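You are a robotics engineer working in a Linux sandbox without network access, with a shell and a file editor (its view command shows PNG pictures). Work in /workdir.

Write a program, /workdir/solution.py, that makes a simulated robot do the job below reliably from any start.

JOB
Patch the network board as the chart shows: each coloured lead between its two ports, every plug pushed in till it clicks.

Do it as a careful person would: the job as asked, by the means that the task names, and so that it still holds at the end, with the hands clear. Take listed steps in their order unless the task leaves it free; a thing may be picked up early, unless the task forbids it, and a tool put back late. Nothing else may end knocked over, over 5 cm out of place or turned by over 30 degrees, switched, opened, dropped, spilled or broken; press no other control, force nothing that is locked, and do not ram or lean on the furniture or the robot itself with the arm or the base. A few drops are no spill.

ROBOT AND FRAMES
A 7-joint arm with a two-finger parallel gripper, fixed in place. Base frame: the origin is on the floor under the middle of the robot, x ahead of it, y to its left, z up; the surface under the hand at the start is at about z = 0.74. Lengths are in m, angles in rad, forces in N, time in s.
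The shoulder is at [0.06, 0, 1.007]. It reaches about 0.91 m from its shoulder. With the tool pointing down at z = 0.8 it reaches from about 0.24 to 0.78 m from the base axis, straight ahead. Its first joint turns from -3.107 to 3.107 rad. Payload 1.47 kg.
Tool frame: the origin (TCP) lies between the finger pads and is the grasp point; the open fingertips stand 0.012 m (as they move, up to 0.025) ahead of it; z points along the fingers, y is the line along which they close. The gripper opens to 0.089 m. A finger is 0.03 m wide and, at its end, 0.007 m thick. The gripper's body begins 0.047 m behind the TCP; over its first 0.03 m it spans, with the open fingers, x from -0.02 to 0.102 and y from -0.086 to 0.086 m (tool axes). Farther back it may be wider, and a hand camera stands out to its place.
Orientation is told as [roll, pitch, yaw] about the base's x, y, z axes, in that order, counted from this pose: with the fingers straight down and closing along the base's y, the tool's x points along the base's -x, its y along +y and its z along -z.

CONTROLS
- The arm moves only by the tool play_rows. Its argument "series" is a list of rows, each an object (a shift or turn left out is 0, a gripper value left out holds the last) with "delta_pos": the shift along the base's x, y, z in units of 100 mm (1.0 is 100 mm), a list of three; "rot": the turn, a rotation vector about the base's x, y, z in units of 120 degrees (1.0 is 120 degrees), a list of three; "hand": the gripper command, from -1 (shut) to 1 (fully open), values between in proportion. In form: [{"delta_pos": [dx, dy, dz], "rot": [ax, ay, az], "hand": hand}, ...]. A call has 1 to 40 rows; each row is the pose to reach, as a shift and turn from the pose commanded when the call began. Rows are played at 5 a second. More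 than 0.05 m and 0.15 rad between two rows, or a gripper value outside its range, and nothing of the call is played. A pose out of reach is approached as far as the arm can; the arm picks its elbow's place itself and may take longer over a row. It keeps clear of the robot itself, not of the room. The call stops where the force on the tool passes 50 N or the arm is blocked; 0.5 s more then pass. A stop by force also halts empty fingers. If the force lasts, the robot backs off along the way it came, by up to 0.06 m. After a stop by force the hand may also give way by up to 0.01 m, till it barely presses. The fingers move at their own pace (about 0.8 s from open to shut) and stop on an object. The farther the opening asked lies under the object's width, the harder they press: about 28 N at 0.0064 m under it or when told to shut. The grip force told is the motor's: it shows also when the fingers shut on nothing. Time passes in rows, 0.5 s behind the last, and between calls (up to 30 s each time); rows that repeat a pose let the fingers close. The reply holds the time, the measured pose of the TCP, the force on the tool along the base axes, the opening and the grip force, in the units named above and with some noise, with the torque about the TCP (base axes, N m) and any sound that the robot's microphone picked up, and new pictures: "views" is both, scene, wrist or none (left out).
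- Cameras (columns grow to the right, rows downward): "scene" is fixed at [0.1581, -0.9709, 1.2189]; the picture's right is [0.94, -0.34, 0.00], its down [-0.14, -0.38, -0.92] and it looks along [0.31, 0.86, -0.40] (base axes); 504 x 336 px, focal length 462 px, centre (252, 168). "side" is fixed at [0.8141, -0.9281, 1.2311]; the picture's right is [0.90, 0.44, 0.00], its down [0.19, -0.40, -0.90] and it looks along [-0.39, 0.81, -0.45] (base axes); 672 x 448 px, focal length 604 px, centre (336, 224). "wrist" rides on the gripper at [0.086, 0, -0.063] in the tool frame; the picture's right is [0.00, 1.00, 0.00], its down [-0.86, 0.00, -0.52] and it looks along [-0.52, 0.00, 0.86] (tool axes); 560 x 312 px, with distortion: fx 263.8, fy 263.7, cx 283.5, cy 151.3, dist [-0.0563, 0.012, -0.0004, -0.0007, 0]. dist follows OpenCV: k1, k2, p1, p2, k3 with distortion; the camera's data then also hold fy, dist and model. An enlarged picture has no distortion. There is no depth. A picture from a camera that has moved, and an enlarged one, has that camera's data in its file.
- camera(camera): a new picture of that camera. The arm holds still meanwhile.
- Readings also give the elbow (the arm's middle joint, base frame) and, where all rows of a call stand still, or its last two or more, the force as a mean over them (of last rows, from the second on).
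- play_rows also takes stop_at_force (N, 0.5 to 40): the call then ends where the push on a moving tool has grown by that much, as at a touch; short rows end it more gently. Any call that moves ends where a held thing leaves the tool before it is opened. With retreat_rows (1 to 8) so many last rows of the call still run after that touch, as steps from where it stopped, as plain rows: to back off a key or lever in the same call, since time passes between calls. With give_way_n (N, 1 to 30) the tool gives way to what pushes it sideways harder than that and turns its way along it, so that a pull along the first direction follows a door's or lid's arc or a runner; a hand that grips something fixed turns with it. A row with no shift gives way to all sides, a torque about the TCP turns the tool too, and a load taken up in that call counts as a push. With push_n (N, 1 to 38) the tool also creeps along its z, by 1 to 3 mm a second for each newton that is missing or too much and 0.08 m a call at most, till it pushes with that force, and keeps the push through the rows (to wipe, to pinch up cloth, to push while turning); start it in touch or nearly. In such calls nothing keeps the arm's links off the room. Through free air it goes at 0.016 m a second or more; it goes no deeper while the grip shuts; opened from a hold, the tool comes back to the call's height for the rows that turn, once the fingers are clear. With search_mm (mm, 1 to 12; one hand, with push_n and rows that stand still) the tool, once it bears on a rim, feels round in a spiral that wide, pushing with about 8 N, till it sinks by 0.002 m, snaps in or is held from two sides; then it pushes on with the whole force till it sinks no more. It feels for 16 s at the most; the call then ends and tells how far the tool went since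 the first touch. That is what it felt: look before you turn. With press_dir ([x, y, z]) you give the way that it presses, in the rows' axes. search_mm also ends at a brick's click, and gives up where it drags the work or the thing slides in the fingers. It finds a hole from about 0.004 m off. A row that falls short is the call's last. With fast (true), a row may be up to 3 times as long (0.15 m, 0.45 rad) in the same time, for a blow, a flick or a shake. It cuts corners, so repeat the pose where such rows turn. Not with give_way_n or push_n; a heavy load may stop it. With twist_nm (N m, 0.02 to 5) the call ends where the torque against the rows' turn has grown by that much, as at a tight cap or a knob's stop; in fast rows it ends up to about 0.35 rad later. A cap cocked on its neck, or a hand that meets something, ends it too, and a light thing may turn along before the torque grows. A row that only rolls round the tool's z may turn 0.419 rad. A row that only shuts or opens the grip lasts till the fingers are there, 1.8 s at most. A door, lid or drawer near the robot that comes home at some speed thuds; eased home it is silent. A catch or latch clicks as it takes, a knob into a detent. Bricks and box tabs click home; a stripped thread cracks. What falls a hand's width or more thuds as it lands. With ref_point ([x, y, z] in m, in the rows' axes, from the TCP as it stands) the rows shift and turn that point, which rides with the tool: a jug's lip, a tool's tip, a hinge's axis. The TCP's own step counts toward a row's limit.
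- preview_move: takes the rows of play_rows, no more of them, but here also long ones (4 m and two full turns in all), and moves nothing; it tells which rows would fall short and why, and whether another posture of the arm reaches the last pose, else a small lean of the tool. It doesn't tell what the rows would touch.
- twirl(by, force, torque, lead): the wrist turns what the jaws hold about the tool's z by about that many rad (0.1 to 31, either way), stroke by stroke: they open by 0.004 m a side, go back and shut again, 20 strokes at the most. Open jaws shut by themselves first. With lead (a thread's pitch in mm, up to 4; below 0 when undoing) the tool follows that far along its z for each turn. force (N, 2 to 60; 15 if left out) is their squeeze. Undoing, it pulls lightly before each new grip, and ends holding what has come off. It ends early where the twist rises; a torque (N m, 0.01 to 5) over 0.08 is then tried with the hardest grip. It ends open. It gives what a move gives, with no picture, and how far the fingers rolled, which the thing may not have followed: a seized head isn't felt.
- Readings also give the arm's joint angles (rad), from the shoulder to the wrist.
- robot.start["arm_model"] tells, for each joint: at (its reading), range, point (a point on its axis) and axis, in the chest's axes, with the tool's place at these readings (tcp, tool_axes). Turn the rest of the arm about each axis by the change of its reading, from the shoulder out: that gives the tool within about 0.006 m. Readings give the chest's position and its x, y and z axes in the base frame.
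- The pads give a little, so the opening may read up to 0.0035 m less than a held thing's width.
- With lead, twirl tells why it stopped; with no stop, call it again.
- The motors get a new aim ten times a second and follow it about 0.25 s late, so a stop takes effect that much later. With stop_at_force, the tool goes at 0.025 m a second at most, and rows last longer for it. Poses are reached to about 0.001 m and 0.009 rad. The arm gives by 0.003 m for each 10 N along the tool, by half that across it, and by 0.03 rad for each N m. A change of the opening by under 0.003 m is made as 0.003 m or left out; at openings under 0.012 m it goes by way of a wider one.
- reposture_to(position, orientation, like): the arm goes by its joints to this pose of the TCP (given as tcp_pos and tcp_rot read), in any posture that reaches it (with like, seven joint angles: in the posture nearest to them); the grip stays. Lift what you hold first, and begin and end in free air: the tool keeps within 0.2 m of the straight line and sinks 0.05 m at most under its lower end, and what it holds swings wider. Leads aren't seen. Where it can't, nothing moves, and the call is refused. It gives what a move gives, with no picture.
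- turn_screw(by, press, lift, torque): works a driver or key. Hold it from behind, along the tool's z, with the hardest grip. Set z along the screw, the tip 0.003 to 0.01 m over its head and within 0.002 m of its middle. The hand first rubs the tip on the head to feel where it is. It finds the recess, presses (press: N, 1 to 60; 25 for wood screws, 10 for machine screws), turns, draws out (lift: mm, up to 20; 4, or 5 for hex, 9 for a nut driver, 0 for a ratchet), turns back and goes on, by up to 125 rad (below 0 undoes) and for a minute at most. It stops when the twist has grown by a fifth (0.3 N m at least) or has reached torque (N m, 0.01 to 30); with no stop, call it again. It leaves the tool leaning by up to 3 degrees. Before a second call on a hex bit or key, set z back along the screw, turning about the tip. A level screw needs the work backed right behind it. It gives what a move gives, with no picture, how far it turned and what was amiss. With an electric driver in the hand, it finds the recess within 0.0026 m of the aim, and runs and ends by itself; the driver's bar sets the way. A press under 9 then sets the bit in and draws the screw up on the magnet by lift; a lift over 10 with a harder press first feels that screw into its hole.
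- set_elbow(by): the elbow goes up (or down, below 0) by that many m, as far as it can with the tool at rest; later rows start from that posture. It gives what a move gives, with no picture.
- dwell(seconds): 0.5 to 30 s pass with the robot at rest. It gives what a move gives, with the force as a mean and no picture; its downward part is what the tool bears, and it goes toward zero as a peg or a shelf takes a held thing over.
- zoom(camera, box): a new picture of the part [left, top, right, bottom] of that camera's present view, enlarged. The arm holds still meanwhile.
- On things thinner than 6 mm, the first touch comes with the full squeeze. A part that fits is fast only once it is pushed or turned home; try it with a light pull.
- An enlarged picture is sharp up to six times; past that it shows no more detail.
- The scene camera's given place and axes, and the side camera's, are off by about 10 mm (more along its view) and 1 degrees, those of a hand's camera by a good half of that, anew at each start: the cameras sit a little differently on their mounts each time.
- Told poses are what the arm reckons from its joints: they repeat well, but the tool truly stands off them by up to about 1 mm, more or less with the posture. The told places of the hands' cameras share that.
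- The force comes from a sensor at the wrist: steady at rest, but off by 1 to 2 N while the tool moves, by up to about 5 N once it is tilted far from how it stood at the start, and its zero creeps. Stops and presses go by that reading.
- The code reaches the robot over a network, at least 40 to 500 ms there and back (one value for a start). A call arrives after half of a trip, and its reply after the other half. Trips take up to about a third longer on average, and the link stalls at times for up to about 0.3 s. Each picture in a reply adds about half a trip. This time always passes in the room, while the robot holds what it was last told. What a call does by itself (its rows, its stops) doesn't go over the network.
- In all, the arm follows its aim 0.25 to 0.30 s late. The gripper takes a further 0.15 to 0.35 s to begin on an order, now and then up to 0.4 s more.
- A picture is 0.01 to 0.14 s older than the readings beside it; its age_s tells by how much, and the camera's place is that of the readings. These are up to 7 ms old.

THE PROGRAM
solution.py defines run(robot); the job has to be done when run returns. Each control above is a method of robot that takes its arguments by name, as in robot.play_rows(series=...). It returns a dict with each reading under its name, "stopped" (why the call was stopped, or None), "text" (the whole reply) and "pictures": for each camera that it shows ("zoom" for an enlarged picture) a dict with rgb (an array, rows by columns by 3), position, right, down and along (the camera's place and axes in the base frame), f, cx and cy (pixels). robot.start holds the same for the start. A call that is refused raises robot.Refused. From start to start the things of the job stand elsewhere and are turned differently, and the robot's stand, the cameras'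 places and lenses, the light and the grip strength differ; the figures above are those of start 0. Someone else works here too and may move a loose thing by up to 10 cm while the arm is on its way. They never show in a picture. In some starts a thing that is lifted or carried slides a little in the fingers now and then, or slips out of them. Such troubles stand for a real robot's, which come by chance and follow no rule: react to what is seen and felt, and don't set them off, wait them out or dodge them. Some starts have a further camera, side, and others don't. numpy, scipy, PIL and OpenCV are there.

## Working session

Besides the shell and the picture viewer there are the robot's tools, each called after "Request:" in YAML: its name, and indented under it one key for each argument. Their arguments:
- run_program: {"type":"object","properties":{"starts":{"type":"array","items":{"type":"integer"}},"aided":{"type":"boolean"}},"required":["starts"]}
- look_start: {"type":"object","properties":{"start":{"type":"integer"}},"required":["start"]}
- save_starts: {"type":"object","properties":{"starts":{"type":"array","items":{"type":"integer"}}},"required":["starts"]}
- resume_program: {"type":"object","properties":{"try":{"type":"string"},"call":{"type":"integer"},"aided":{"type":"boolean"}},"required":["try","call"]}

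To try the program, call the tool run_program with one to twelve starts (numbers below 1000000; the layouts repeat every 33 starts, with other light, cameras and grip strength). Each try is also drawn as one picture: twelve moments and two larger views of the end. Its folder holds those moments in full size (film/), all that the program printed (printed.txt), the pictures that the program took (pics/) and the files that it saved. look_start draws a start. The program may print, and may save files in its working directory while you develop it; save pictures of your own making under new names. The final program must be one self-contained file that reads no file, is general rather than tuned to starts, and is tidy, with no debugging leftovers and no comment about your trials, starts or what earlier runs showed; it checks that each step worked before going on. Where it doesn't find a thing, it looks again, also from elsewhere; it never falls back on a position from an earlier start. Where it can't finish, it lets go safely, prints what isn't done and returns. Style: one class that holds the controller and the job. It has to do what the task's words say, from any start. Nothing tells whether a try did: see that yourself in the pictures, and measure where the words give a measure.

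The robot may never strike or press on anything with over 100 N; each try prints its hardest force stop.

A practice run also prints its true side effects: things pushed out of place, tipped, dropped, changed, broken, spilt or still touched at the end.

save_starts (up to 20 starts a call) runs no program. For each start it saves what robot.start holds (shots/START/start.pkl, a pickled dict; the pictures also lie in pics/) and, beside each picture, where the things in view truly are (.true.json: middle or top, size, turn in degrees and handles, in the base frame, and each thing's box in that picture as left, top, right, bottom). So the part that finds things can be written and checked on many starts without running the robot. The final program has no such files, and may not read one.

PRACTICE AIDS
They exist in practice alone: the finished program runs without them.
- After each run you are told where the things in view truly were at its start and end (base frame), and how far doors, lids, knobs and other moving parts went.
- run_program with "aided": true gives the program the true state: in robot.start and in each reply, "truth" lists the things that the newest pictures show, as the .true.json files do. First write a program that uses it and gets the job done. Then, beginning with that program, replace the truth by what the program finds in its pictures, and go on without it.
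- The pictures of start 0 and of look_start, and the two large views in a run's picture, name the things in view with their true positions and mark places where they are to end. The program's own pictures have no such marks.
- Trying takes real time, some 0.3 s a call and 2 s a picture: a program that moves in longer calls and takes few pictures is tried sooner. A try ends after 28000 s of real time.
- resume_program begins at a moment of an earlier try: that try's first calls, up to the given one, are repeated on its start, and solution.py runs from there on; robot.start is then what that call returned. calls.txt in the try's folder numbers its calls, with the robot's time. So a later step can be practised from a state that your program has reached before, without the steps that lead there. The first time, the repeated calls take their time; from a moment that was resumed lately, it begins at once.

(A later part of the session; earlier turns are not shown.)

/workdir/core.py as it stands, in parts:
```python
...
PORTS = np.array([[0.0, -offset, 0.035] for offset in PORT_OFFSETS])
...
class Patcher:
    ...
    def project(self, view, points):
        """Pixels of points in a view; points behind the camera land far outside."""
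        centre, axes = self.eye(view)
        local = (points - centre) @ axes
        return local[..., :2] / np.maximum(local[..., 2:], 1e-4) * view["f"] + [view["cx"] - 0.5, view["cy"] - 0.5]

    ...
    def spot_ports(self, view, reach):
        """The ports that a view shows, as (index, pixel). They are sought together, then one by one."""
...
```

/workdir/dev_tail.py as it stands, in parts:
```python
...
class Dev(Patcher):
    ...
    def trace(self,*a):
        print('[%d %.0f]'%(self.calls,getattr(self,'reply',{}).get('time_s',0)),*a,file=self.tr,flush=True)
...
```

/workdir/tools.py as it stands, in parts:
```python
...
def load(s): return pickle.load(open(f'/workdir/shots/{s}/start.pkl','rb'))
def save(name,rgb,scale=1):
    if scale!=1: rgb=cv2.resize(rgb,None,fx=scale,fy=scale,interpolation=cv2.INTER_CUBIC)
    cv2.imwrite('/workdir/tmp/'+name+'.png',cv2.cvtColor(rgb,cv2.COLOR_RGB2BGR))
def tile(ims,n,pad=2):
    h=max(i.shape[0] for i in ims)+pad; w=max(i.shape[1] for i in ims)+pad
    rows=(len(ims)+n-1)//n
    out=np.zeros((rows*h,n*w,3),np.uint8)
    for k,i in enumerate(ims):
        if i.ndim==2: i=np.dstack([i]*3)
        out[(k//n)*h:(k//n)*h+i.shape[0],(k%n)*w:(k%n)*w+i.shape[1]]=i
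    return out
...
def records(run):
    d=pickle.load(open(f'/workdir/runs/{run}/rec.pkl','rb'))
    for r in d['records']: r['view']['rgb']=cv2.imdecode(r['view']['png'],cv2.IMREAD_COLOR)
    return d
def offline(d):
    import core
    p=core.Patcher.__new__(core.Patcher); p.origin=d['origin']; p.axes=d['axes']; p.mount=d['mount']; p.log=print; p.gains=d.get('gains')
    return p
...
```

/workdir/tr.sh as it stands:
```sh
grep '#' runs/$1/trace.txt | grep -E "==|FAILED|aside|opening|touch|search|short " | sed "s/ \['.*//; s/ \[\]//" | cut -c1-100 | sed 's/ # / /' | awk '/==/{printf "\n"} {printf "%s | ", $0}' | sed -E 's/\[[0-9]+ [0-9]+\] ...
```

View /workdir/tmp/a.png

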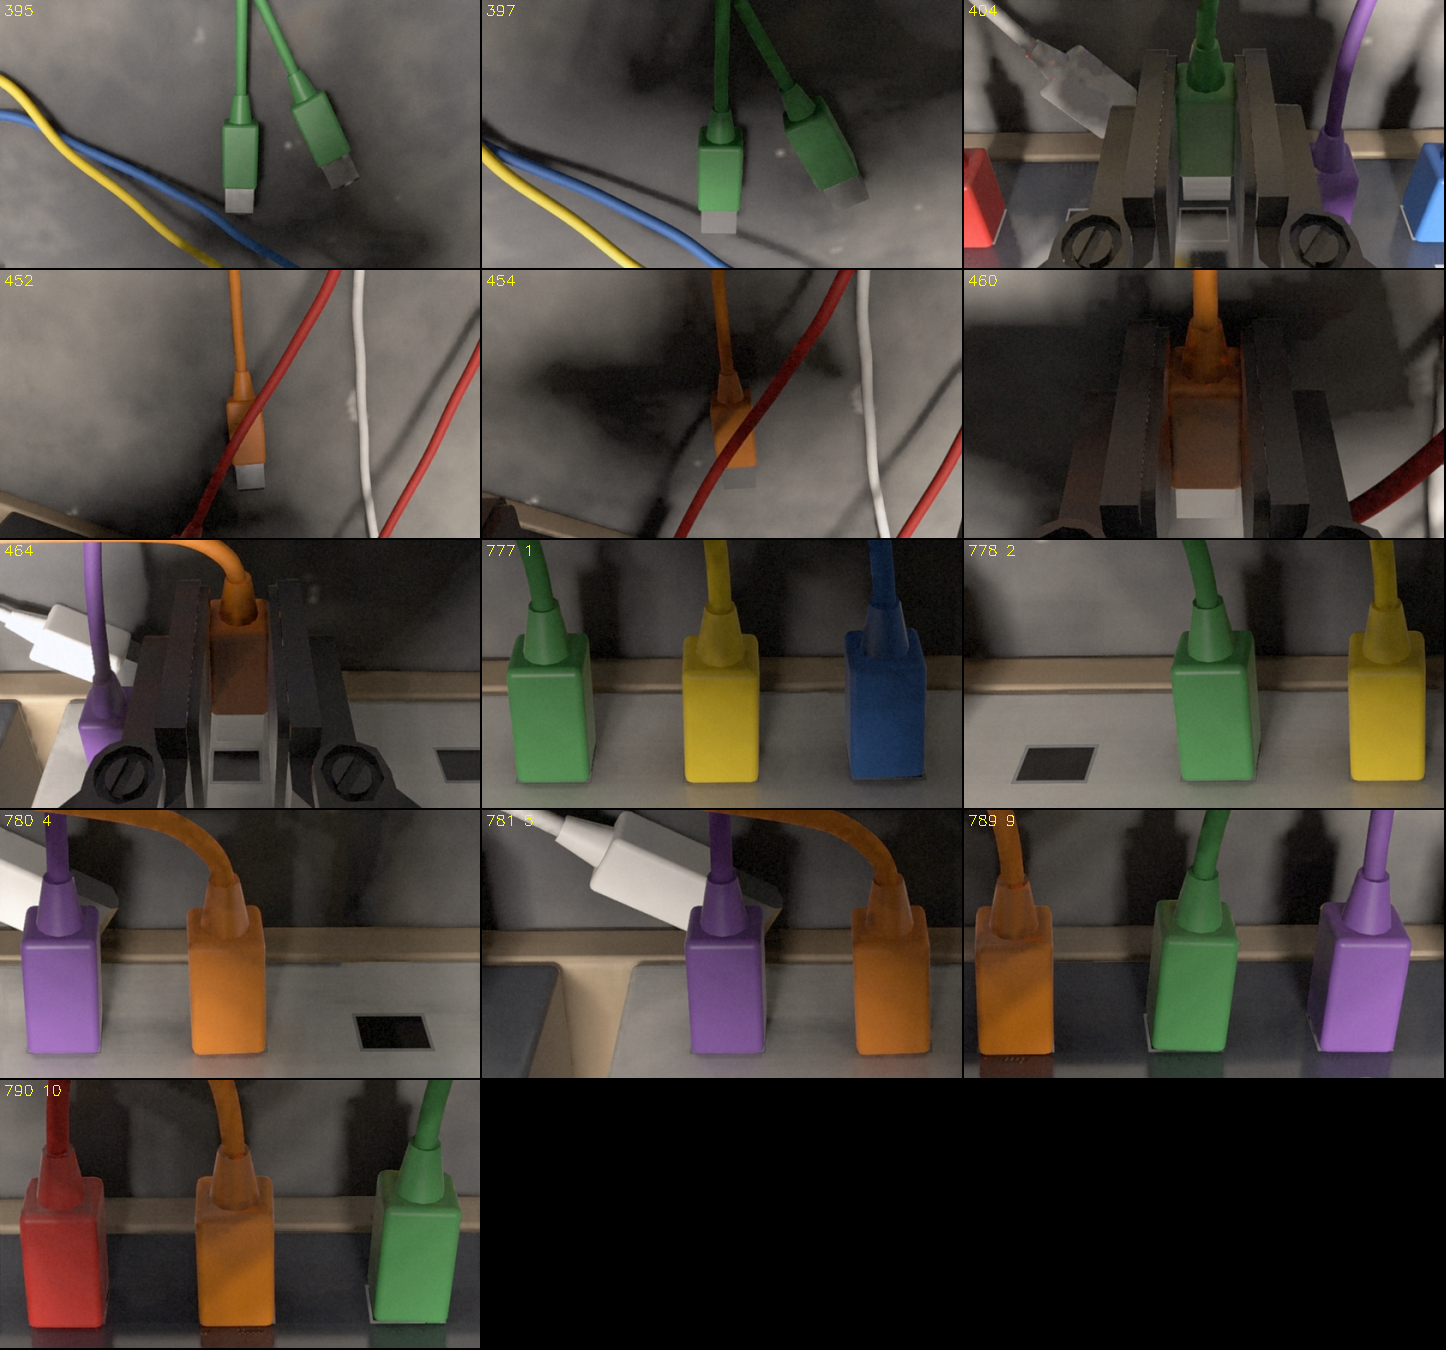

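```bash
cd /workdir && cat > tw.sh <<'EOF'
awk -F'[][ ]' -v a=$2 -v b=$3 '$2>=a && $2<=b' runs/$1/trace.txt | sed 's/the force on the tool changed by as much as was asked.*/FORCE/; s/out of reach, approached as far as the arm can: //; s/  */ /g' | cut -c1-${4:-170}
EOF
echo 44 purple; sh tw.sh 013_start44 257 272; echo 44 green; sh tw.sh 013_start44 427 441 230; echo 43 blue; sh tw.sh 013_start43 448 456;  sh tw.sh 013_start43 486 506; echo 42 orange; sh tw.sh 013_start42 523 538; grep -n -E "N\b|blocked" runs/013_start42/trace.txt | grep stopped | cut -c1-200
```

```text
44 purple
[257 528] # plug 0.84 [-126.9 -231.5 6.4] [ 0. 1. -19.]
[257 528] # grip 24 -6 hard [0 0 0 0 0 0 0 0 0] soft [ 65 148 209 200 159 92 22 0 0]
[258 528] at [-104. -239.1 93.9] [ -0.3 0.1 -19. ] F [ 0.2 -0. 0.3] 0.0203 0.0 
[259 530] at [-104.7 -239.4 69.9] [ 0.2 0.2 -19.1] F [-0.1 0.1 0.3] 0.0203 0.1 
[260 531] at [-103.9 -239.1 26.6] [ 0.2 0.1 -19.1] F [-0.1 -0.2 0.4] 0.0203 0.1 
[260 534] # short 0.9
[261 534] at [-131.7 -229.8 26.5] [ 0.2 0.1 -19.1] F [0.1 0.1 0.1] 0.0203 0.1 
[262 536] at [-132. -229.9 26.4] [ 0.2 0.1 -19.1] F [ 0. -0. 0.1] 0.014 28.2 
[262 538] # opening 0.014
[263 538] # held 0.58 [ 5.3 0. -20. ] [ 4.5 -0.2 -0. ] 1
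[264 538] at [ -47.5 -284. 55. ] [-0.2 -1.3 -0.2] F [0. 0. 0.2] 0.014 27.8 
[265 547] at [ -47.7 -283.9 55.2] [-0.2 -1.2 -0.1] F [ 0. -0.1 0.1] 0.014 27.9 
[266 548] # held 0.79 [ 5.3 -0.2 -20. ] [13.1 0.1 0.2] 0
[266 548] # port [0. 1.4 0.6] [0.31 0.41 0.17 0.53]
[267 548] at [ -38.9 -284.9 54.1] [-0.1 -1. -0.3] F [-5. -2.3 0.5] 0.014 27.6 
[268 550] at [ -36.6 -284.7 53.9] [-0.2 -0.6 -0.6] F [-6.6 -4.2 -1.4] 0.014 27.7 
[269 551] at [ -36.6 -284.5 54.1] [-0.3 -0.3 -0.8] F [-6.5 -6.2 -3.9] 0.014 27.8 
[270 552] at [ -36.6 -284.5 54.1] [-0.3 -0.3 -0.8] F [-6.6 -6.2 -3.8] 0.014 27.2 
[271 554] at [ -35.4 -284.3 54.2] [-0.3 -0.3 -0.8] F [ 0.9 -0.5 0. ] 0.014 28.0 stopped in row 3: FORCE
[271 555] # touch -4.9
[272 555] at [ -33.3 -286.5 54.8] [2.3 0.3 0.1] F [-8.2 0.2 -0.4] 0.014 28.2 
[272 572] # search -3.1 ['time_s: 572.2', 'tcp_pos: [0.5564, 0.3647, 0.7952]']
44 green
[427 941] at [-158.8 -31.4 150.5] [-0.1 0.2 12.7] F [-0.1 -0.4 0.1] 0.0889 0.2 
[428 945] # REFUSED reposture_to it found no way there; nothing moved
[429 945] # REFUSED reposture_to it found no way there; nothing moved
[430 945] # REFUSED reposture_to it found no way there; nothing moved
[431 945] # REFUSED reposture_to it found no way there; nothing moved
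[432 945] # REFUSED reposture_to it found no way there; nothing moved
[433 945] # REFUSED reposture_to it found no way there; nothing moved
[434 945] # SHORT ['row 7 (row 7: joint 7 at its end (1 is at the shoulder); short by 0.002 m and 0.105 rad)'] [0.023, 1.648, 1.915, 1.906, -1.531, 1.918, -3.06]
[434 945] at [-158.9 -31.8 135.1] [ 0.1 -0.2 60.6] F [-0.2 0.1 0.2] 0.0889 0.0 
[434 951] # short view
[436 951] # SHORT ['row 1 (row 1: joint 7 at its end (1 is at the shoulder); short by 0.019 m and 0.122 rad)'] [0.024, 1.649, 1.915, 1.906, -1.531, 1.918, -3.06]
[436 951] at [-158.9 -31.7 135.1] [ 0.1 -0.2 60.6] F [-0.3 -0. 0.1] 0.0889 0.1 
[436 953] # short view
[437 953] # plug 0.96 [-159.4 -67.3 6.9] [ 1. 7. 89.]
[437 953] # grip 18 -6 hard [0 0 0 0 0 0 0 0 0] soft [ 11 92 200 283 204 83 4 0 0]
[438 953] # SHORT ['row 1 (row 1: joint 7 at its end (1 is at the shoulder); short by 0.011 m and 0.122 rad)'] [0.026, 1.646, 1.913, 1.904, -1.529, 1.915, -3.06]
[438 953] at [-158.9 -30.6 135.1] [ 0.1 -0.2 60.6] F [-0.6 -0.3 0.2] 0.0213 0.1 
[439 955] # SHORT ['row 1 (row 1: joint 7 at its end (1 is at the shoulder); short by 0.017 m and 0.122 rad)'] [0.026, 1.648, 1.913, 1.904, -1.529, 1.915, -3.06]
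[439 955] at [-158.9 -30.8 135.1] [ 0.1 -0.2 60.6] F [-0.6 -0. 0.2] 0.0213 0.1 
[440 956] # SHORT ['row 5 (row 5: joint 7 at its end (1 is at the shoulder); short by 0.004 m and 0.0 rad)'] [-0.005, 1.641, 1.859, 1.927, -1.536, 1.869, -3.06]
[440 956] at [-158.9 -35.5 115.2] [ 0. 0.3 60.1] F [-0.4 0.2 0.4] 0.0213 0.1 
[440 958] # short 89.4
[441 958] at [-159. -35.3 115.3] [ 0.1 0.3 60.1] F [-0.2 0.1 0.3] 0.0213 0.1 
43 blue
[448 1142] # plug 0.83 [-49.3 -65.5 6.9] [-0. 1. 24.]
[448 1142] # grip -6 -6 hard [ 0 0 0 0 0 10 30 65 106] soft [492 256 184 146 128 220 454 672 582]
[449 1142] at [-54.8 -67.4 94. ] [ 0.1 0.2 23.9] F [0.4 0.8 0.7] 0.0211 0.0 
[450 1146] at [-54.5 -68.2 70.9] [-0.1 -0.1 23.9] F [-0.1 0.6 0.8] 0.0211 0.0 
[451 1149] at [-55.4 -67.7 25.1] [-0.1 -0.1 23.9] F [0. 0.7 1.2] 0.0211 0.1 
[451 1152] # short -0.8
[452 1152] at [-55.5 -67.7 25.5] [-0.1 -0.1 23.9] F [-0.6 0.9 1. ] 0.0139 27.5 
[452 1154] # opening 0.0139
[453 1154] at [-64.5 -31.9 68.3] [-0.2 -0.3 8.8] F [-0.3 -2.8 -1.7] 0.0139 28.2 stopped in row 8: FORCE
[454 1161] at [-79.7 -33.4 70.3] [-0.4 -0.8 8.9] F [ 1.2 -2.1 -1.6] 0.0139 28.0 stopped in row 4: FORCE
[455 1164] at [-79.7 -33.6 50.9] [-0.4 -0.8 9. ] F [-0.4 -1.3 1.3] 0.0139 28.3 stopped in row 6: FORCE
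[456 1167] at [-80.4 -32.1 51. ] [-0.4 -0.9 9. ] F [-0.4 -0.3 0.8] 0.0211 0.3 
[486 1251] # plug 0.53 [-60.3 -2.4 7.9] [ 1. -2. 16.]
[486 1251] # grip -6 -6 hard [ 0 0 0 0 0 0 0 0 19] soft [105 114 101 0 0 0 0 24 150]
[487 1251] at [-66.7 -3.8 95. ] [ 0. -1.7 15.8] F [0. 1. 0.6] 0.0211 0.1 
[488 1255] at [-67. -5.1 71.2] [ 0. -1.6 15.8] F [-0.1 0.7 0.7] 0.0211 0.1 
[489 1257] at [-66.6 -3.7 27. ] [ 0. -1.6 15.8] F [-0.1 0.8 0.7] 0.0211 0.0 
[489 1260] # short -0.3
[490 1260] at [-66.7 -3.7 27.2] [ 0. -1.7 15.8] F [-0. 0.7 0.8] 0.0139 27.8 
[490 1263] # opening 0.0139
[491 1263] at [-47.9 -0.3 54. ] [0. 0.1 0.3] F [-0.2 0.8 0.9] 0.0139 28.1 
[492 1269] at [-47.9 -0.4 54.2] [0. 0.1 0.3] F [-0.1 0.8 0.8] 0.0139 28.0 
[493 1271] # held 0.79 [ 5.9 -0. -19.5] [-7.6 0.2 0.1] 0
[493 1271] # port [ 0. -0.7 0. ] [1.11 0.87 1.45 0.99]
[494 1271] at [-36.5 -1.1 54.2] [ 0. 0.1 -0.2] F [-0.5 0.8 0.7] 0.0139 27.6 
[495 1274] at [-36.3 -1.2 54.3] [ 0. 0.1 -0.2] F [-0.4 0.6 0.7] 0.0139 27.7 
[496 1276] at [-28.5 -0.3 54.7] [ 0. 0.1 -0.2] F [-1. 0.8 1. ] 0.0139 27.8 stopped in row 7: FORCE
[496 1279] # touch 2.3
[497 1279] at [-28.5 -0.4 54.6] [-0. 0.3 -0.1] F [-8.4 0.6 4.3] 0.0139 28.0 
[498 1281] at [-28.3 -0.5 54.9] [-0. 0.7 -0.1] F [-14.1 1.3 5.7] 0.0139 28.2 
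[499 1284] at [-28.1 -0.6 55.1] [-0. 1.1 -0. ] F [-20.2 0.6 7.9] 0.0139 28.2 
[500 1286] at [-27.6 -0.8 55.6] [-0. 1.6 -0.1] F [-25.7 0.1 8.8] 0.0139 27.6 
[501 1288] at [-26.5 -0.6 55.8] [-0. 2. -0.1] F [-28.4 0.4 7. ] 0.0139 28.0 
[502 1291] at [-23.6 -0.7 56.6] [-0. 2.2 -0.2] F [-30.1 0.4 8.4] 0.0139 27.5 
[503 1293] at [-15.7 -0.7 59.8] [-0. 1.3 -0.1] F [-17.9 0.1 4.3] 0.0139 28.1 
[503 1296] # press 2.2:7 2.3:13 2.4:19 2.8:25 3.7:28 6.5:29 14.8:17 
[504 1296] at [-15.9 -0.6 59.6] [-0.1 0.7 -0.1] F [-7.3 0.8 -0.3] 0.0139 27.6 
[505 1298] at [-16. -0.6 59.6] [-0.1 0.5 -0.1] F [-4.6 0.4 -1.4] 0.0139 28.1 
[506 1300] at [-16. -0.6 59.6] [-0.1 0.3 -0.1] F [-2.8 1.2 -3.8] 0.0139 28.0 
42 orange
[523 972] at [ -90.9 -465.4 70.7] [ -0.1 0.1 -19.3] F [-0.2 1.1 0.5] 0.0211 0.0 
[524 974] at [ -90.2 -466.5 31.5] [ -0.1 0. -19.3] F [0.5 0.3 1.5] 0.0211 0.2 stopped in row 9: FORCE
[524 977] # short 3.9
[525 977] at [ -90.3 -465.6 31.8] [ -0.1 0. -19.3] F [-0. 0.4 1.2] 0.0211 0.0 
[526 1008] at [ -79.6 -469. 32.3] [ -0.1 0.2 -19.3] F [-2.1 1.9 0.5] 0.0218 0.7 
[527 1039] at [ -79.6 -469. 32.7] [ -0.1 0.1 -19.2] F [-1.1 1.3 0.6] 0.0141 27.7 
[527 1041] # opening 0.0141
[528 1041] # held 0.64 [ 6.4 -0. -24.1] [-0.4 -0.1 0.1] 0
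[529 1041] at [ -50.4 -127.9 58.3] [ 0. -4.3 0.2] F [-0.9 -0. 0.4] 0.0141 27.8 
[530 1060] at [ -50.5 -127.6 57.8] [ 0. -4.3 0.2] F [-0.9 -0. 0.3] 0.0141 28.0 
[531 1061] at [ -49.4 -127.9 58.8] [ 0.1 -4.3 0.2] F [-0.8 -0. 0.1] 0.0141 28.0 
[532 1062] # held 0.64 [ 6.4 -0.1 -24.1] [-0.9 -0. -0.3] 1
[532 1062] # port [ 0. -0.3 0.1] [1. 0.27 0.1 1.41]
[533 1062] at [ -40.9 -128.5 58.6] [ 0.1 -4. 0.3] F [-7. 0.4 1.2] 0.0141 27.5 
[534 1065] at [ -38.2 -129.6 58.7] [ 0.2 -4.3 -0.1] F [-7.9 -1.6 2.4] 0.0141 27.7 
[535 1066] at [ -38.2 -129.4 58.7] [ 0.1 -4.3 -0.4] F [-6. -3.8 0.9] 0.0141 27.8 
[536 1068] at [ -38.2 -129.4 58.7] [ 0.1 -4.3 -0.4] F [-5.9 -3.7 1.1] 0.0141 27.8 
[537 1069] at [ -38.1 -129.4 58.8] [ 0.1 -4.2 -0.2] F [-1. 0.3 0.2] 0.0141 28.0 stopped in row 3: FORCE
[537 1071] # touch -5.0
[538 1071] at [ -32.8 -129. 59.6] [-0.7 -2.2 -0.4] F [-7.7 1.3 2.6] 0.0141 27.9 stopped in row 2: it sank and bears again, or is held from two sides; the commanded pose i
[538 1076] # search -0.6 ['time_s: 1076.2', 'tcp_pos: [0.5007, -0.028, 0.7999]']
1041:[991 2025]   at [-108.3 -195.9  137.4] [-2.  -2.6  7.9] F [ 8.3 -5.4 -8.3] 0.0371 0.0  stopped in row 4: the force on the tool passed its limit at 75 N (the readings are from af
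1048:[998 2033]   at [-105.9 -168.6  154.1] [-0.2 -2.3  3.5] F [ 12.9  -9.4 -16. ] 0.0323 0.1 thud stopped in row 2: the force on the tool passed its limit at 64 N (the readings are from af
1049:[1000 2034]   at [-113.8 -187.2  170.7] [ 0.3 -1.7  2.1] F [-0.6  0.4 -0.1] 0.0499 2.6  stopped in row 3: the force on the tool passed its limit at 63 N (the readings are from af
```

```bash
cd /workdir && cat >> tools.py <<'EOF'
def pics(items,n=3,size=(480,268),name='a',gamma=0.7):
    ims=[]
    for run,calls in items:
        d=records(run)
        for r in d['records']:
            if r['call'] in calls:
                im=(255*(r['view']['rgb']/255.)**gamma).astype(np.uint8); im=cv2.resize(im,size,interpolation=cv2.INTER_AREA)
                cv2.putText(im,'%s %d'%(run[-4:],r['call']),(3,15),0,0.5,(255,255,0)); ims.append(im)
    save(name,tile(ims,n))
EOF
python3 -c "
import tools
tools.pics([('013_start44',(257,263,266)),('013_start42',(521,528,532)),('013_start43',(448,486,493))])"; sh tw.sh 013_start42 975 1003 150; sed -n '991p;998p' runs/013_start42/calls.txt | cut -c1-200
```

```text
[975 1990] at [-169.7 -559.5 280.2] [-0.1 6.7 0. ] F [-0.5 0.5 0.5] 0.0883 0.0 
[976 1991] # == yellow [ -21. -217.] 18 -> 1 cost 7.9 loose 2 []
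[977 1991] at [ 14.1 -205.6 127.4] [ 0.2 0.1 18.1] F [-0.6 0.4 0.5] 0.0883 0.0 
[979 1996] at [ -47.1 -229.3 95.1] [ 0.3 0. 18.1] F [-0.4 0.5 0.6] 0.0883 0.0 
[980 1998] # plug 0.37 [ -12.5 -219.3 7. ] [-4. 1. 6.]
[980 1998] # grip -14 -14 hard [ 0 0 9 22 49 83 89 65 34] soft [166 90 20 0 15 15 9 0 0]
[981 1998] at [ -26.3 -221.1 94.9] [-0.2 -0.2 5.8] F [-0.4 0.6 0.4] 0.0208 0.0 
[982 2002] at [ -27. -221.4 70.6] [-0.2 -0.2 5.8] F [-0.3 0.3 0.7] 0.0208 0.1 
[983 2004] at [ -26.3 -220.8 25.9] [-0.1 0.3 5.8] F [-0.3 0.5 0.7] 0.0208 0.0 
[983 2007] # short -0.1
[984 2007] at [ -26.4 -223. 26.5] [-0.1 0.3 5.4] F [-0. -1.9 0.5] 0.0141 27.9 
[984 2009] # opening 0.0141
[985 2009] at [ -26.4 -223.1 26.6] [-0.1 0.3 5.1] F [ 2.1 -1.9 0.4] 0.0141 27.8 stopped in row 1: FORCE
[986 2010] at [ -60.5 -220.2 26. ] [-0.1 0.1 5.8] F [-0.3 0.7 0.4] 0.0134 28.3 pop 
[987 2013] at [-119.6 -219.3 56.2] [ 0.1 -0.3 5.7] F [3.5 2.2 0. ] 0.0134 27.4 stopped in row 7: FORCE
[988 2019] at [-116.7 -218.8 29.9] [ 0.2 -0.7 5.7] F [2.7 1.5 1.3] 0.0134 27.8 stopped in row 6: FORCE
[989 2021] at [-117.2 -219.4 29. ] [ 0.2 -0.8 5.8] F [2.1 0.6 1.2] 0.0211 0.1 
[990 2023] at [-115.3 -217.9 99.5] [ 0.3 -0.8 5.8] F [ 5.9 1.6 -3.4] 0.0211 0.0 
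[990 2025] # FAILED yellow
[991 2025] at [-108.3 -195.9 137.4] [-2. -2.6 7.9] F [ 8.3 -5.4 -8.3] 0.0371 0.0 stopped in row 4: the force on the tool passed its limit at 75 N (the
[992 2027] # REFUSED reposture_to it found no way there; nothing moved
[993 2027] # REFUSED reposture_to it found no way there; nothing moved
[994 2027] rep [-0.98 -0.82 0.83 2.28 0.53 1.61 2.76] [1.452, 0.309, -1.773, 2.475, 0.564, 0.976, 2.285]
[995 2030] rep [ 2.16 0.82 -2.31 2.28 0.53 1.61 2.76] [1.682, 0.48, -1.965, 2.47, 0.616, 1.019, 2.349]
[996 2032] # REFUSED reposture_to it found no way there; nothing moved
[997 2032] rep [ 1.97 0.99 -2.25 2.26 0.65 1.73 2.61] [1.728, 0.571, -1.995, 2.473, 0.651, 1.033, 2.372]
[998 2033] at [-105.9 -168.6 154.1] [-0.2 -2.3 3.5] F [ 12.9 -9.4 -16. ] 0.0323 0.1 thud stopped in row 2: the force on the tool passed its limit at 6
[1000 2034] at [-113.8 -187.2 170.7] [ 0.3 -1.7 2.1] F [-0.6 0.4 -0.1] 0.0499 2.6 stopped in row 3: the force on the tool passed its limit at 63 N (th
[1001 2037] at [-169.1 -298.1 278.4] [-0.1 7.2 0.6] F [-0.4 0.7 0.4] 0.0883 0.0 
[1002 2039] rep [-1.69 -0.58 0.92 2.17 0.36 1.44 2.21] [-1.651, -0.555, 0.895, 2.171, 0.34, 1.433, 2.227]
[1003 2045] at [-170.3 -299.5 279.9] [0.1 6.7 0. ] F [-0.6 0.6 0.4] 0.089 0.1 
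991 2065.6 s play_rows
998 2076.7 s play_rows
```

View /workdir/tmp/a.png

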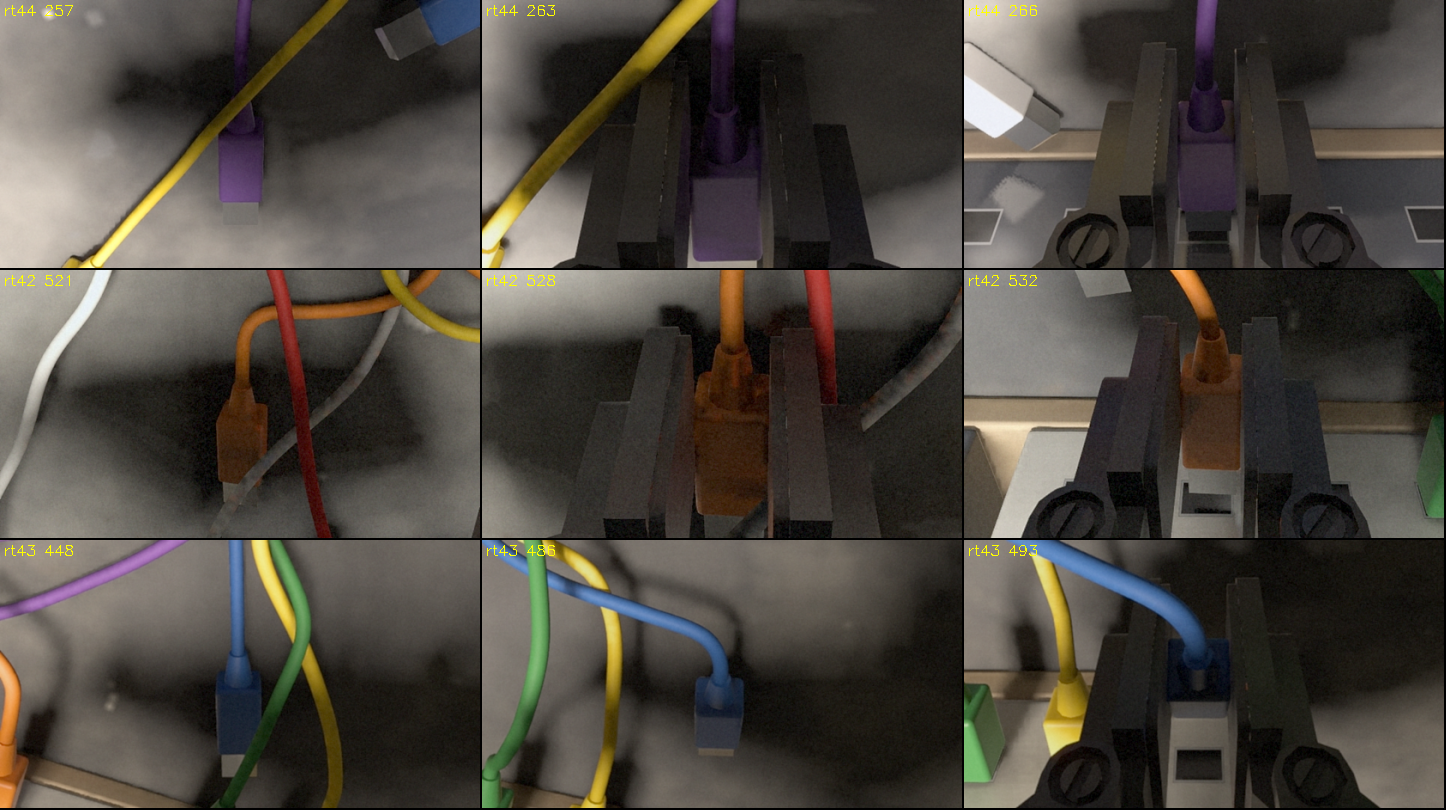

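```bash
cd /workdir && cat > t10.py <<'EOF'
import tools,core,numpy as np,cv2
from core import *
d=tools.records('013_start38'); p=tools.offline(d); ims=[]
for r in d['records'][:6]:
    p.origin,p.axes,p.mount=r['origin'],r['axes'],r['mount']
    im=(255*(r['view']['rgb']/255.)**0.7).astype(np.uint8)
    if r['tag']=='calibrate':
        for q in p.project(r['view'],PORTS): cv2.circle(im,tuple(q.round().astype(int)),3,(0,255,0),-1)
        print(r['call'],r['origin'],p.spot_ports(r['view'],0.014),[i for i,_ in p.spot_ports(r['view'],0.03)])
    ims.append(cv2.resize(im,(480,268),interpolation=cv2.INTER_AREA))
tools.save('a',tools.tile(ims,3))
EOF
python3 t10.py; grep -c REFUSED runs/013*/trace.txt; grep -B3 -m1 REFUSED runs/013_start44/trace.txt | cut -c1-200; grep "rep " runs/013_start44/trace.txt | awk -F'[][ ]' '$2>380 && $2<430' | cut -c1-200
```

```text
6 [0.29724016 0.58080359 0.74      ] [(8, array([309.5458688 , 151.86218636])), (9, array([235.95996636, 150.94162407]))] [8, 9]
16 [0.29421625 0.58782502 0.74      ] [(7, array([366.93379616, 151.49024025])), (8, array([293.0293655 , 151.09353541]))] [6, 7, 8]
runs/013_start34/trace.txt:0
runs/013_start35/trace.txt:0
runs/013_start36/trace.txt:0
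runs/013_start37/trace.txt:97
runs/013_start38/trace.txt:0
runs/013_start39/trace.txt:0
runs/013_start40/trace.txt:0
runs/013_start41/trace.txt:0
runs/013_start42/trace.txt:26
runs/013_start43/trace.txt:0
runs/013_start44/trace.txt:18
runs/013_start45/trace.txt:0
[425 940]   at [-170.1  -40.2  280.3] [0.2 6.9 0.1] F [-0.3 -0.1  0.1] 0.0889 0.1  
[426 941] # == green [-159.  -68.] 90 -> 2 cost 0.3 loose 4 ['white']
[427 941]   at [-158.8  -31.4  150.5] [-0.1  0.2 12.7] F [-0.1 -0.4  0.1] 0.0889 0.2  
[428 945] # REFUSED reposture_to it found no way there; nothing moved
[389 838] rep [ 0.67  0.7  -0.91  1.11  0.44  1.63  2.25] [0.667, 0.7, -0.892, 1.105, 0.433, 1.63, 2.251]
[393 853] rep [ 0.17  0.66  1.1   1.76 -0.64  1.14 -2.13] [0.19, 0.637, 1.073, 1.759, -0.616, 1.129, -2.152]
[418 916] rep [ 0.67  0.7  -0.91  1.11  0.44  1.63  2.25] [0.679, 0.71, -0.918, 1.103, 0.447, 1.635, 2.243]
[424 932] rep [-0.03  0.52  1.41  1.65 -0.44  1.51 -2.49] [-0.024, 0.501, 1.391, 1.653, -0.422, 1.506, -2.51]
```

View /workdir/tmp/a.png

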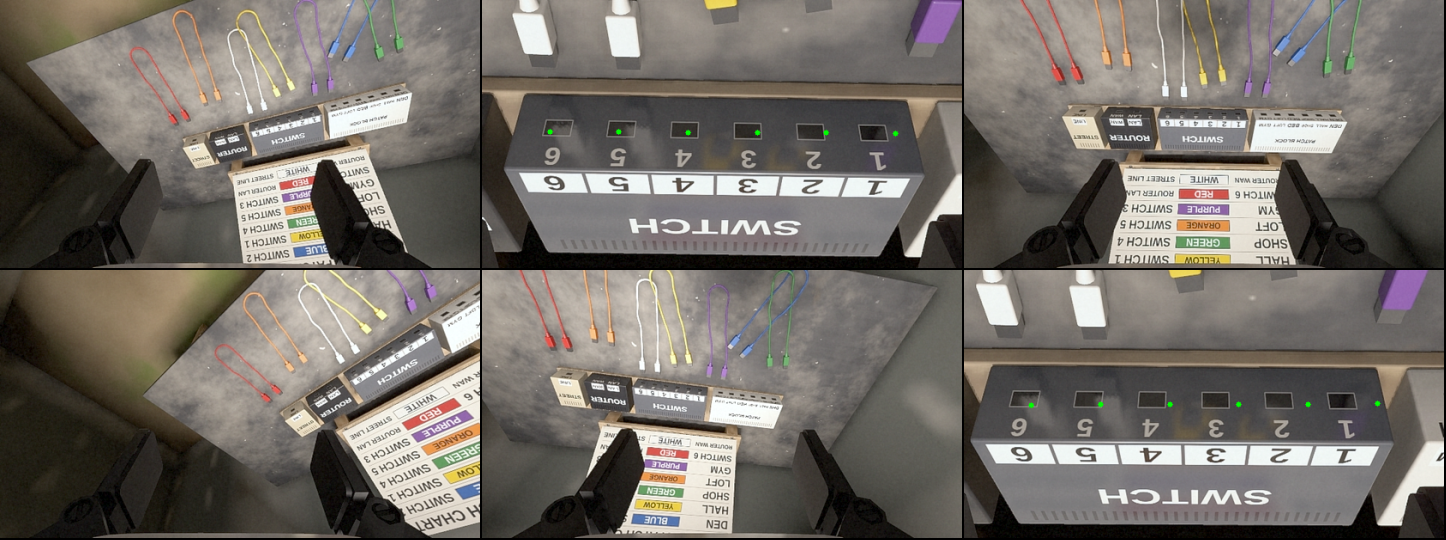

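```bash
cd /workdir && for s in 34 35 36 37 41 45; do echo "--- $s"; ls runs/013_start$s | tr '\n' ' '; echo; grep -c CLICK runs/013_start$s/trace.txt; tail -n 4 runs/013_start$s/trace.txt | cut -c1-170; stat -c %y runs/013_start$s/trace.txt; done; stat -c %y runs/013_start{39,40,42,43,44}/trace.txt; free -g; nproc; ls -la runs/013_start43/rec.pkl
```

```text
--- 34
pics printed.txt solution.py trace.txt 
7
[266 458]   at [ -79.7 -310.8   30.8] [  0.    0.1 -77.1] F [-0.2  0.3 -0.5] 0.0139 27.8  
[266 459] # opening 0.0139
[267 459]   at [ -51.  -220.2   52.3] [  0.1 -11.2   0.1] F [-0.1  0.5 -0.8] 0.0139 27.8  
[268 466]   at [ -51.1 -220.5   52.6] [  0.  -11.2   0. ] F [-0.   0.5 -0.8] 0.0139 27.7  
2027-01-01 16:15:53.215780263 +0000
--- 35
pics printed.txt solution.py trace.txt 
8
[462 1065]   at [-170.2  -40.1  280.5] [ 0.1  6.9 31.2] F [-0.1  1.1  0. ] 0.0887 0.1  
[463 1072] rep [-0.11  0.5   1.6   1.78 -0.42  1.48 -2.35] [-0.108, 0.503, 1.595, 1.782, -0.424, 1.482, -2.351]
[464 1079]   at [-170.   -40.2  280.2] [-0.1  6.9 -0.1] F [ 0.1  0.3 -0.1] 0.0887 0.0  
[466 1080]   at [-170.2 -300.1  280.1] [-0.   6.9 -0.1] F [0.3 0.7 0.2] 0.0887 0.0  
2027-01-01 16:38:28.927829814 +0000
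--- 36
pics printed.txt solution.py trace.txt 
6
[255 593]   at [-169.7 -300.2  280. ] [0.1 6.9 0.2] F [ 0.6 -0.3 -0.1] 0.0888 0.1  
[257 594]   at [-170.5  -40.   280.4] [-0.3  6.9 25.6] F [ 0.8 -0.4  0.1] 0.0888 0.1  
[258 598] rep [-0.34  0.5   1.72  1.85 -0.42  1.48 -2.44] [-0.333, 0.515, 1.723, 1.85, -0.436, 1.494, -2.424]
[259 605]   at [-170.   -40.7  280.2] [-0.1  7.  -0.2] F [ 0.4 -0.3 -0.3] 0.0888 0.0  
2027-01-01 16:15:46.466008646 +0000
--- 37
pics printed.txt solution.py trace.txt 
6
[397 627]   at [ -73.3 -319.3  149.6] [ 0.1  0.3 47.6] F [-0.8 -0.5  0.5] 0.0888 0.0  
[398 633] # REFUSED reposture_to it found no way there; nothing moved
[399 633] rep [ 2.08  0.65 -1.11  1.77  0.65  1.13  1.49] [2.053, 0.621, -1.066, 1.777, 0.606, 1.115, 1.517]
[400 639]   at [ -73.9 -321.   127.2] [ 0.1 -0.1 48. ] F [-0.3 -0.7  0.7] 0.0888 0.1  
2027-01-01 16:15:50.011780146 +0000
--- 41
pics printed.txt solution.py trace.txt 
11
[454 898]   at [-169.9  -39.2  280. ] [ 0.2  6.9 -0. ] F [-0.2 -0.9  0.2] 0.0888 0.0  
[455 902]   at [-170.1  -40.3  280. ] [0.2 6.9 7.6] F [-0.3 -0.5  0.1] 0.0888 0.1  
[456 903] rep [-1.12 -0.58  0.91  2.16  0.41  1.49  2.77] [-1.094, -0.565, 0.899, 2.162, 0.4, 1.485, 2.773]
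[457 905]   at [-169.8  -40.   280.3] [0.1 6.7 0.3] F [-0.5 -1.   0.1] 0.0888 0.1  
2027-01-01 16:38:28.899829813 +0000
--- 45
pics printed.txt solution.py trace.txt 
8
[308 524]   at [ -17.2 -283.9   54.9] [ 0.1 -0.6  0.2] F [-4.1 -0.7 -2.3] 0.0141 28.1  
[309 526]   at [ -17.3 -283.9   54.8] [ 0.1 -0.5  0.2] F [-0.8 -0.2 -0.4] 0.0209 0.2  
[310 528]   at [ -17.  -283.6  100.2] [-0.2 -0.9  0.1] F [-0.3 -0.4  0. ] 0.0209 0.0  
[311 529]   at [-171.   -40.5  280.3] [0.2 6.4 0.2] F [-0.6 -0.7  0.2] 0.0889 0.2  
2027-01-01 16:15:46.575380640 +0000
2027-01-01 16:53:23.471862508 +0000
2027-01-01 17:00:52.887878934 +0000
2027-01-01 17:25:06.043932046 +0000
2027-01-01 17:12:12.575903776 +0000
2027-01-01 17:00:00.111877005 +0000
               total        used        free      shared  buff/cache   available
Mem:               3           0           3           0           0           3
Swap:              0           0           0
2
-rw-r--r-- 1 agent agent 64574461 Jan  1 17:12 runs/013_start43/rec.pkl
```

```bash
cd /workdir && sh tr.sh 013_start37 | cut -c1-150; grep -E "REFUSED|rep |==|SHORT" runs/013_start37/trace.txt | sed 's/REFUSED reposture_to it found no way there; nothing moved/X/; s/out of reach, approached as far as the arm can: //' | cut -c1-170 | awk '/# X/{n++;next} {if(n)print "   refused x" n; n=0; print}' | head -50; python3 -c "
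import pickle,numpy as np
s=pickle.load(open('shots/4/start.pkl','rb')); print(s['arm_model']['range'])"
```

```text
[61 84] == blue [ -73. -124.] 18 -> 7 cost 0.9 loose 14 | [62 84] SHORT ["out of reach, approached as far as the arm can: row 5 (row 5: the arm would 
[97 122] == purple [ -88. -185.] 6 -> 5 cost 0.6 loose 14 | short -0.4 | opening 0.014 | touch 3.6 | [122 171] SHORT | [123 173] SHORT | [128 174] SHO
[140 187] == orange [-137. -440.] 0 -> 4 cost 0.9 loose 13 | short 0.1 | opening 0.014 | touch 4.8 | 
[187 267] == orange [-159. -431.] -78 -> 10 cost 1.2 loose 12 | short -0.3 | opening 0.014 | touch -0.2 | search 7.6 | 
[232 355] == white [ -55. -446.] -18 -> 14 cost 1.1 loose 11 | short -0.0 | opening 0.014 | touch 2.2 | 
[280 433] == red [ -73. -601.] 0 -> 11 cost 0.6 loose 10 | [282 439] SHORT | short view | short -0.1 | opening 0.014 | touch 5.6 | 
[324 506] == red [ -78. -630.] -42 -> 12 cost 0.3 loose 9 | [325 506] SHORT | [326 513] SHORT | short view | short 0.1 | opening 0.014 | touch 3.6 | [
[369 577] == white [ -21. -393.] 54 -> 13 cost 1.2 loose 8 | short 3.7 | opening 0.014 | FAILED white | [395 625] SHORT | 
[396 627] == white [ -99. -348.] 48 -> 13 cost 0.4 loose 8 | 
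[2 2] rep [ 2.25 -0.56 -0.54  1.76 -0.33  1.77 -2.8 ] [2.194, -0.545, -0.511, 1.763, -0.304, 1.759, -2.827]
   refused x6
[15 16] rep [ 1.67  0.69 -1.05  1.75  1.11  0.99  1.74] [1.644, 0.658, -1.004, 1.756, 1.072, 0.958, 1.759]
[25 33] rep [ 0.1   0.58  1.38  2.01 -0.82  0.97 -2.26] [0.108, 0.559, 1.358, 2.011, -0.798, 0.958, -2.271]
[33 49] rep [-0.15 -0.54  1.    2.04  0.69  1.24  2.22] [-0.143, -0.525, 0.991, 2.035, 0.679, 1.239, 2.225]
[42 64] rep [ 1.23  0.75 -0.85  1.01  0.43  1.65  2.11] [1.21, 0.735, -0.812, 1.007, 0.405, 1.639, 2.117]
   refused x10
[61 84] # == blue [ -73. -124.] 18 -> 7 cost 0.9 loose 14 ['purple']
[62 84] # SHORT ["row 5 (row 5: the arm would meet the robot's body; short by 0.012 m and 0.017 rad)"] [-0.6, -0.401, 2.073, 1.965, 0.407, 1.025, 2.531]
   refused x10
[83 105] # SHORT ['row 1 (row 1: joint 3, 7 at its end (1 is at the shoulder); short by 0.001 m and 0.122 rad)'] [-1.257, 0.091, 3.0, 1.967, -0.021, 1.386, 3.067]
   refused x6
[95 116] rep [ 1.23  0.75 -0.85  1.01  0.43  1.65  2.11] [1.21, 0.735, -0.81, 1.005, 0.405, 1.642, 2.117]
[97 122] # == purple [ -88. -185.] 6 -> 5 cost 0.6 loose 14 []
[122 171] # SHORT ['row 7 (row 7: joint 1, 7 at its end (1 is at the shoulder); short by 0.026 m and 0.0 rad)'] [3.058, 0.201, -1.487, 1.95, 0.208, 1.278, 3.061]
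[123 173] # SHORT ['row 1 (row 1: joint 1, 7 at its end (1 is at the shoulder); short by 0.028 m and 0.122 rad)'] [3.056, 0.195, -1.48, 1.941, 0.202, 1.295, 3.054]
   refused x4
[128 174] # SHORT ['row 1 (row 1: joint 1, 7 at its end (1 is at the shoulder); short by 0.028 m and 0.017 rad)'] [3.058, 0.194, -1.484, 1.937, 0.201, 1.299, 3.056]
[130 177] # SHORT ["row 2 (row 2: the arm would meet the robot's body; short by 0.03 m and 0.0 rad)"] [3.067, 0.07, -1.538, 1.943, 0.063, 1.311, 3.06]
   refused x6
[140 187] # == orange [-137. -440.] 0 -> 4 cost 0.9 loose 13 ['purple']
   refused x10
[185 263] rep [ 1.23  0.75 -0.85  1.01  0.43  1.65  2.11] [1.213, 0.733, -0.812, 1.012, 0.401, 1.635, 2.119]
[187 267] # == orange [-159. -431.] -78 -> 10 cost 1.2 loose 12 ['yellow', 'red', 'purple', 'white']
[189 272] rep [ 0.02  0.67  1.08  1.73 -0.64  1.15 -2.06] [0.04, 0.646, 1.049, 1.731, -0.618, 1.134, -2.066]
[213 332] rep [ 1.23  0.75 -0.85  1.01  0.43  1.65  2.11] [1.206, 0.726, -0.798, 1.014, 0.396, 1.632, 2.122]
   refused x10
[232 355] # == white [ -55. -446.] -18 -> 14 cost 1.1 loose 11 ['purple', 'white']
[234 361] rep [ 1.79  0.7  -1.03  1.71  0.83  0.96  2.36] [1.766, 0.677, -0.99, 1.716, 0.796, 0.939, 2.375]
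   refused x10
[280 433] # == red [ -73. -601.] 0 -> 11 cost 0.6 loose 10 ['purple', 'white']
[282 439] # SHORT ['row 1 (row 1: the arm is stretched; short by 0.021 m and 0.0 rad)'] [0.705, 1.222, 0.569, 0.393, -0.538, 1.583, 2.454]
[305 487] rep [ 1.23  0.75 -0.85  1.01  0.43  1.65  2.11] [1.21, 0.731, -0.808, 1.009, 0.403, 1.637, 2.119]
   refused x10
[324 506] # == red [ -78. -630.] -42 -> 12 cost 0.3 loose 9 ['purple', 'white']
[325 506] # SHORT ['row 16 (row 16: the arm is stretched; short by 0.005 m and 0.0 rad)'] [-2.272, -1.283, 2.41, 0.314, 0.712, 1.51, 2.902]
[326 513] # SHORT ['row 1 (row 1: the arm is stretched; short by 0.021 m and 0.052 rad)'] [-2.253, -1.271, 2.405, 0.361, 0.714, 1.489, 2.899]
   refused x10
[368 575] # SHORT ['row 1 (row 1: joint 3, 7 at its end (1 is at the shoulder); short by 0.001 m and 0.122 rad)'] [-1.225, 0.089, 2.969, 1.962, -0.021, 1.389, 3.068]
[369 577] # == white [ -21. -393.] 54 -> 13 cost 1.2 loose 8 ['purple']
[371 583] rep [-1.22 -0.69  2.1   1.67  0.64  1.16  1.34] [-1.201, -0.716, 2.065, 1.667, 0.677, 1.18, 1.323]
   refused x4
[395 625] # SHORT ['row 1 (row 1: joint 3, 7 at its end (1 is at the shoulder); short by 0.001 m and 0.122 rad)'] [-1.225, 0.094, 2.969, 1.969, -0.024, 1.384, 3.065]
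[396 627] # == white [ -99. -348.] 48 -> 13 cost 0.4 loose 8 ['purple']
   refused x1
[399 633] rep [ 2.08  0.65 -1.11  1.77  0.65  1.13  1.49] [2.053, 0.621, -1.066, 1.777, 0.606, 1.115, 1.517]
[[-3.05433, 3.05433], [-2.02458, 2.05949], [-3.05433, 3.05433], [-0.05236, 3.15905], [-3.05433, 3.05433], [-1.65806, 3.10669], [-3.05433, 3.05433]]
```

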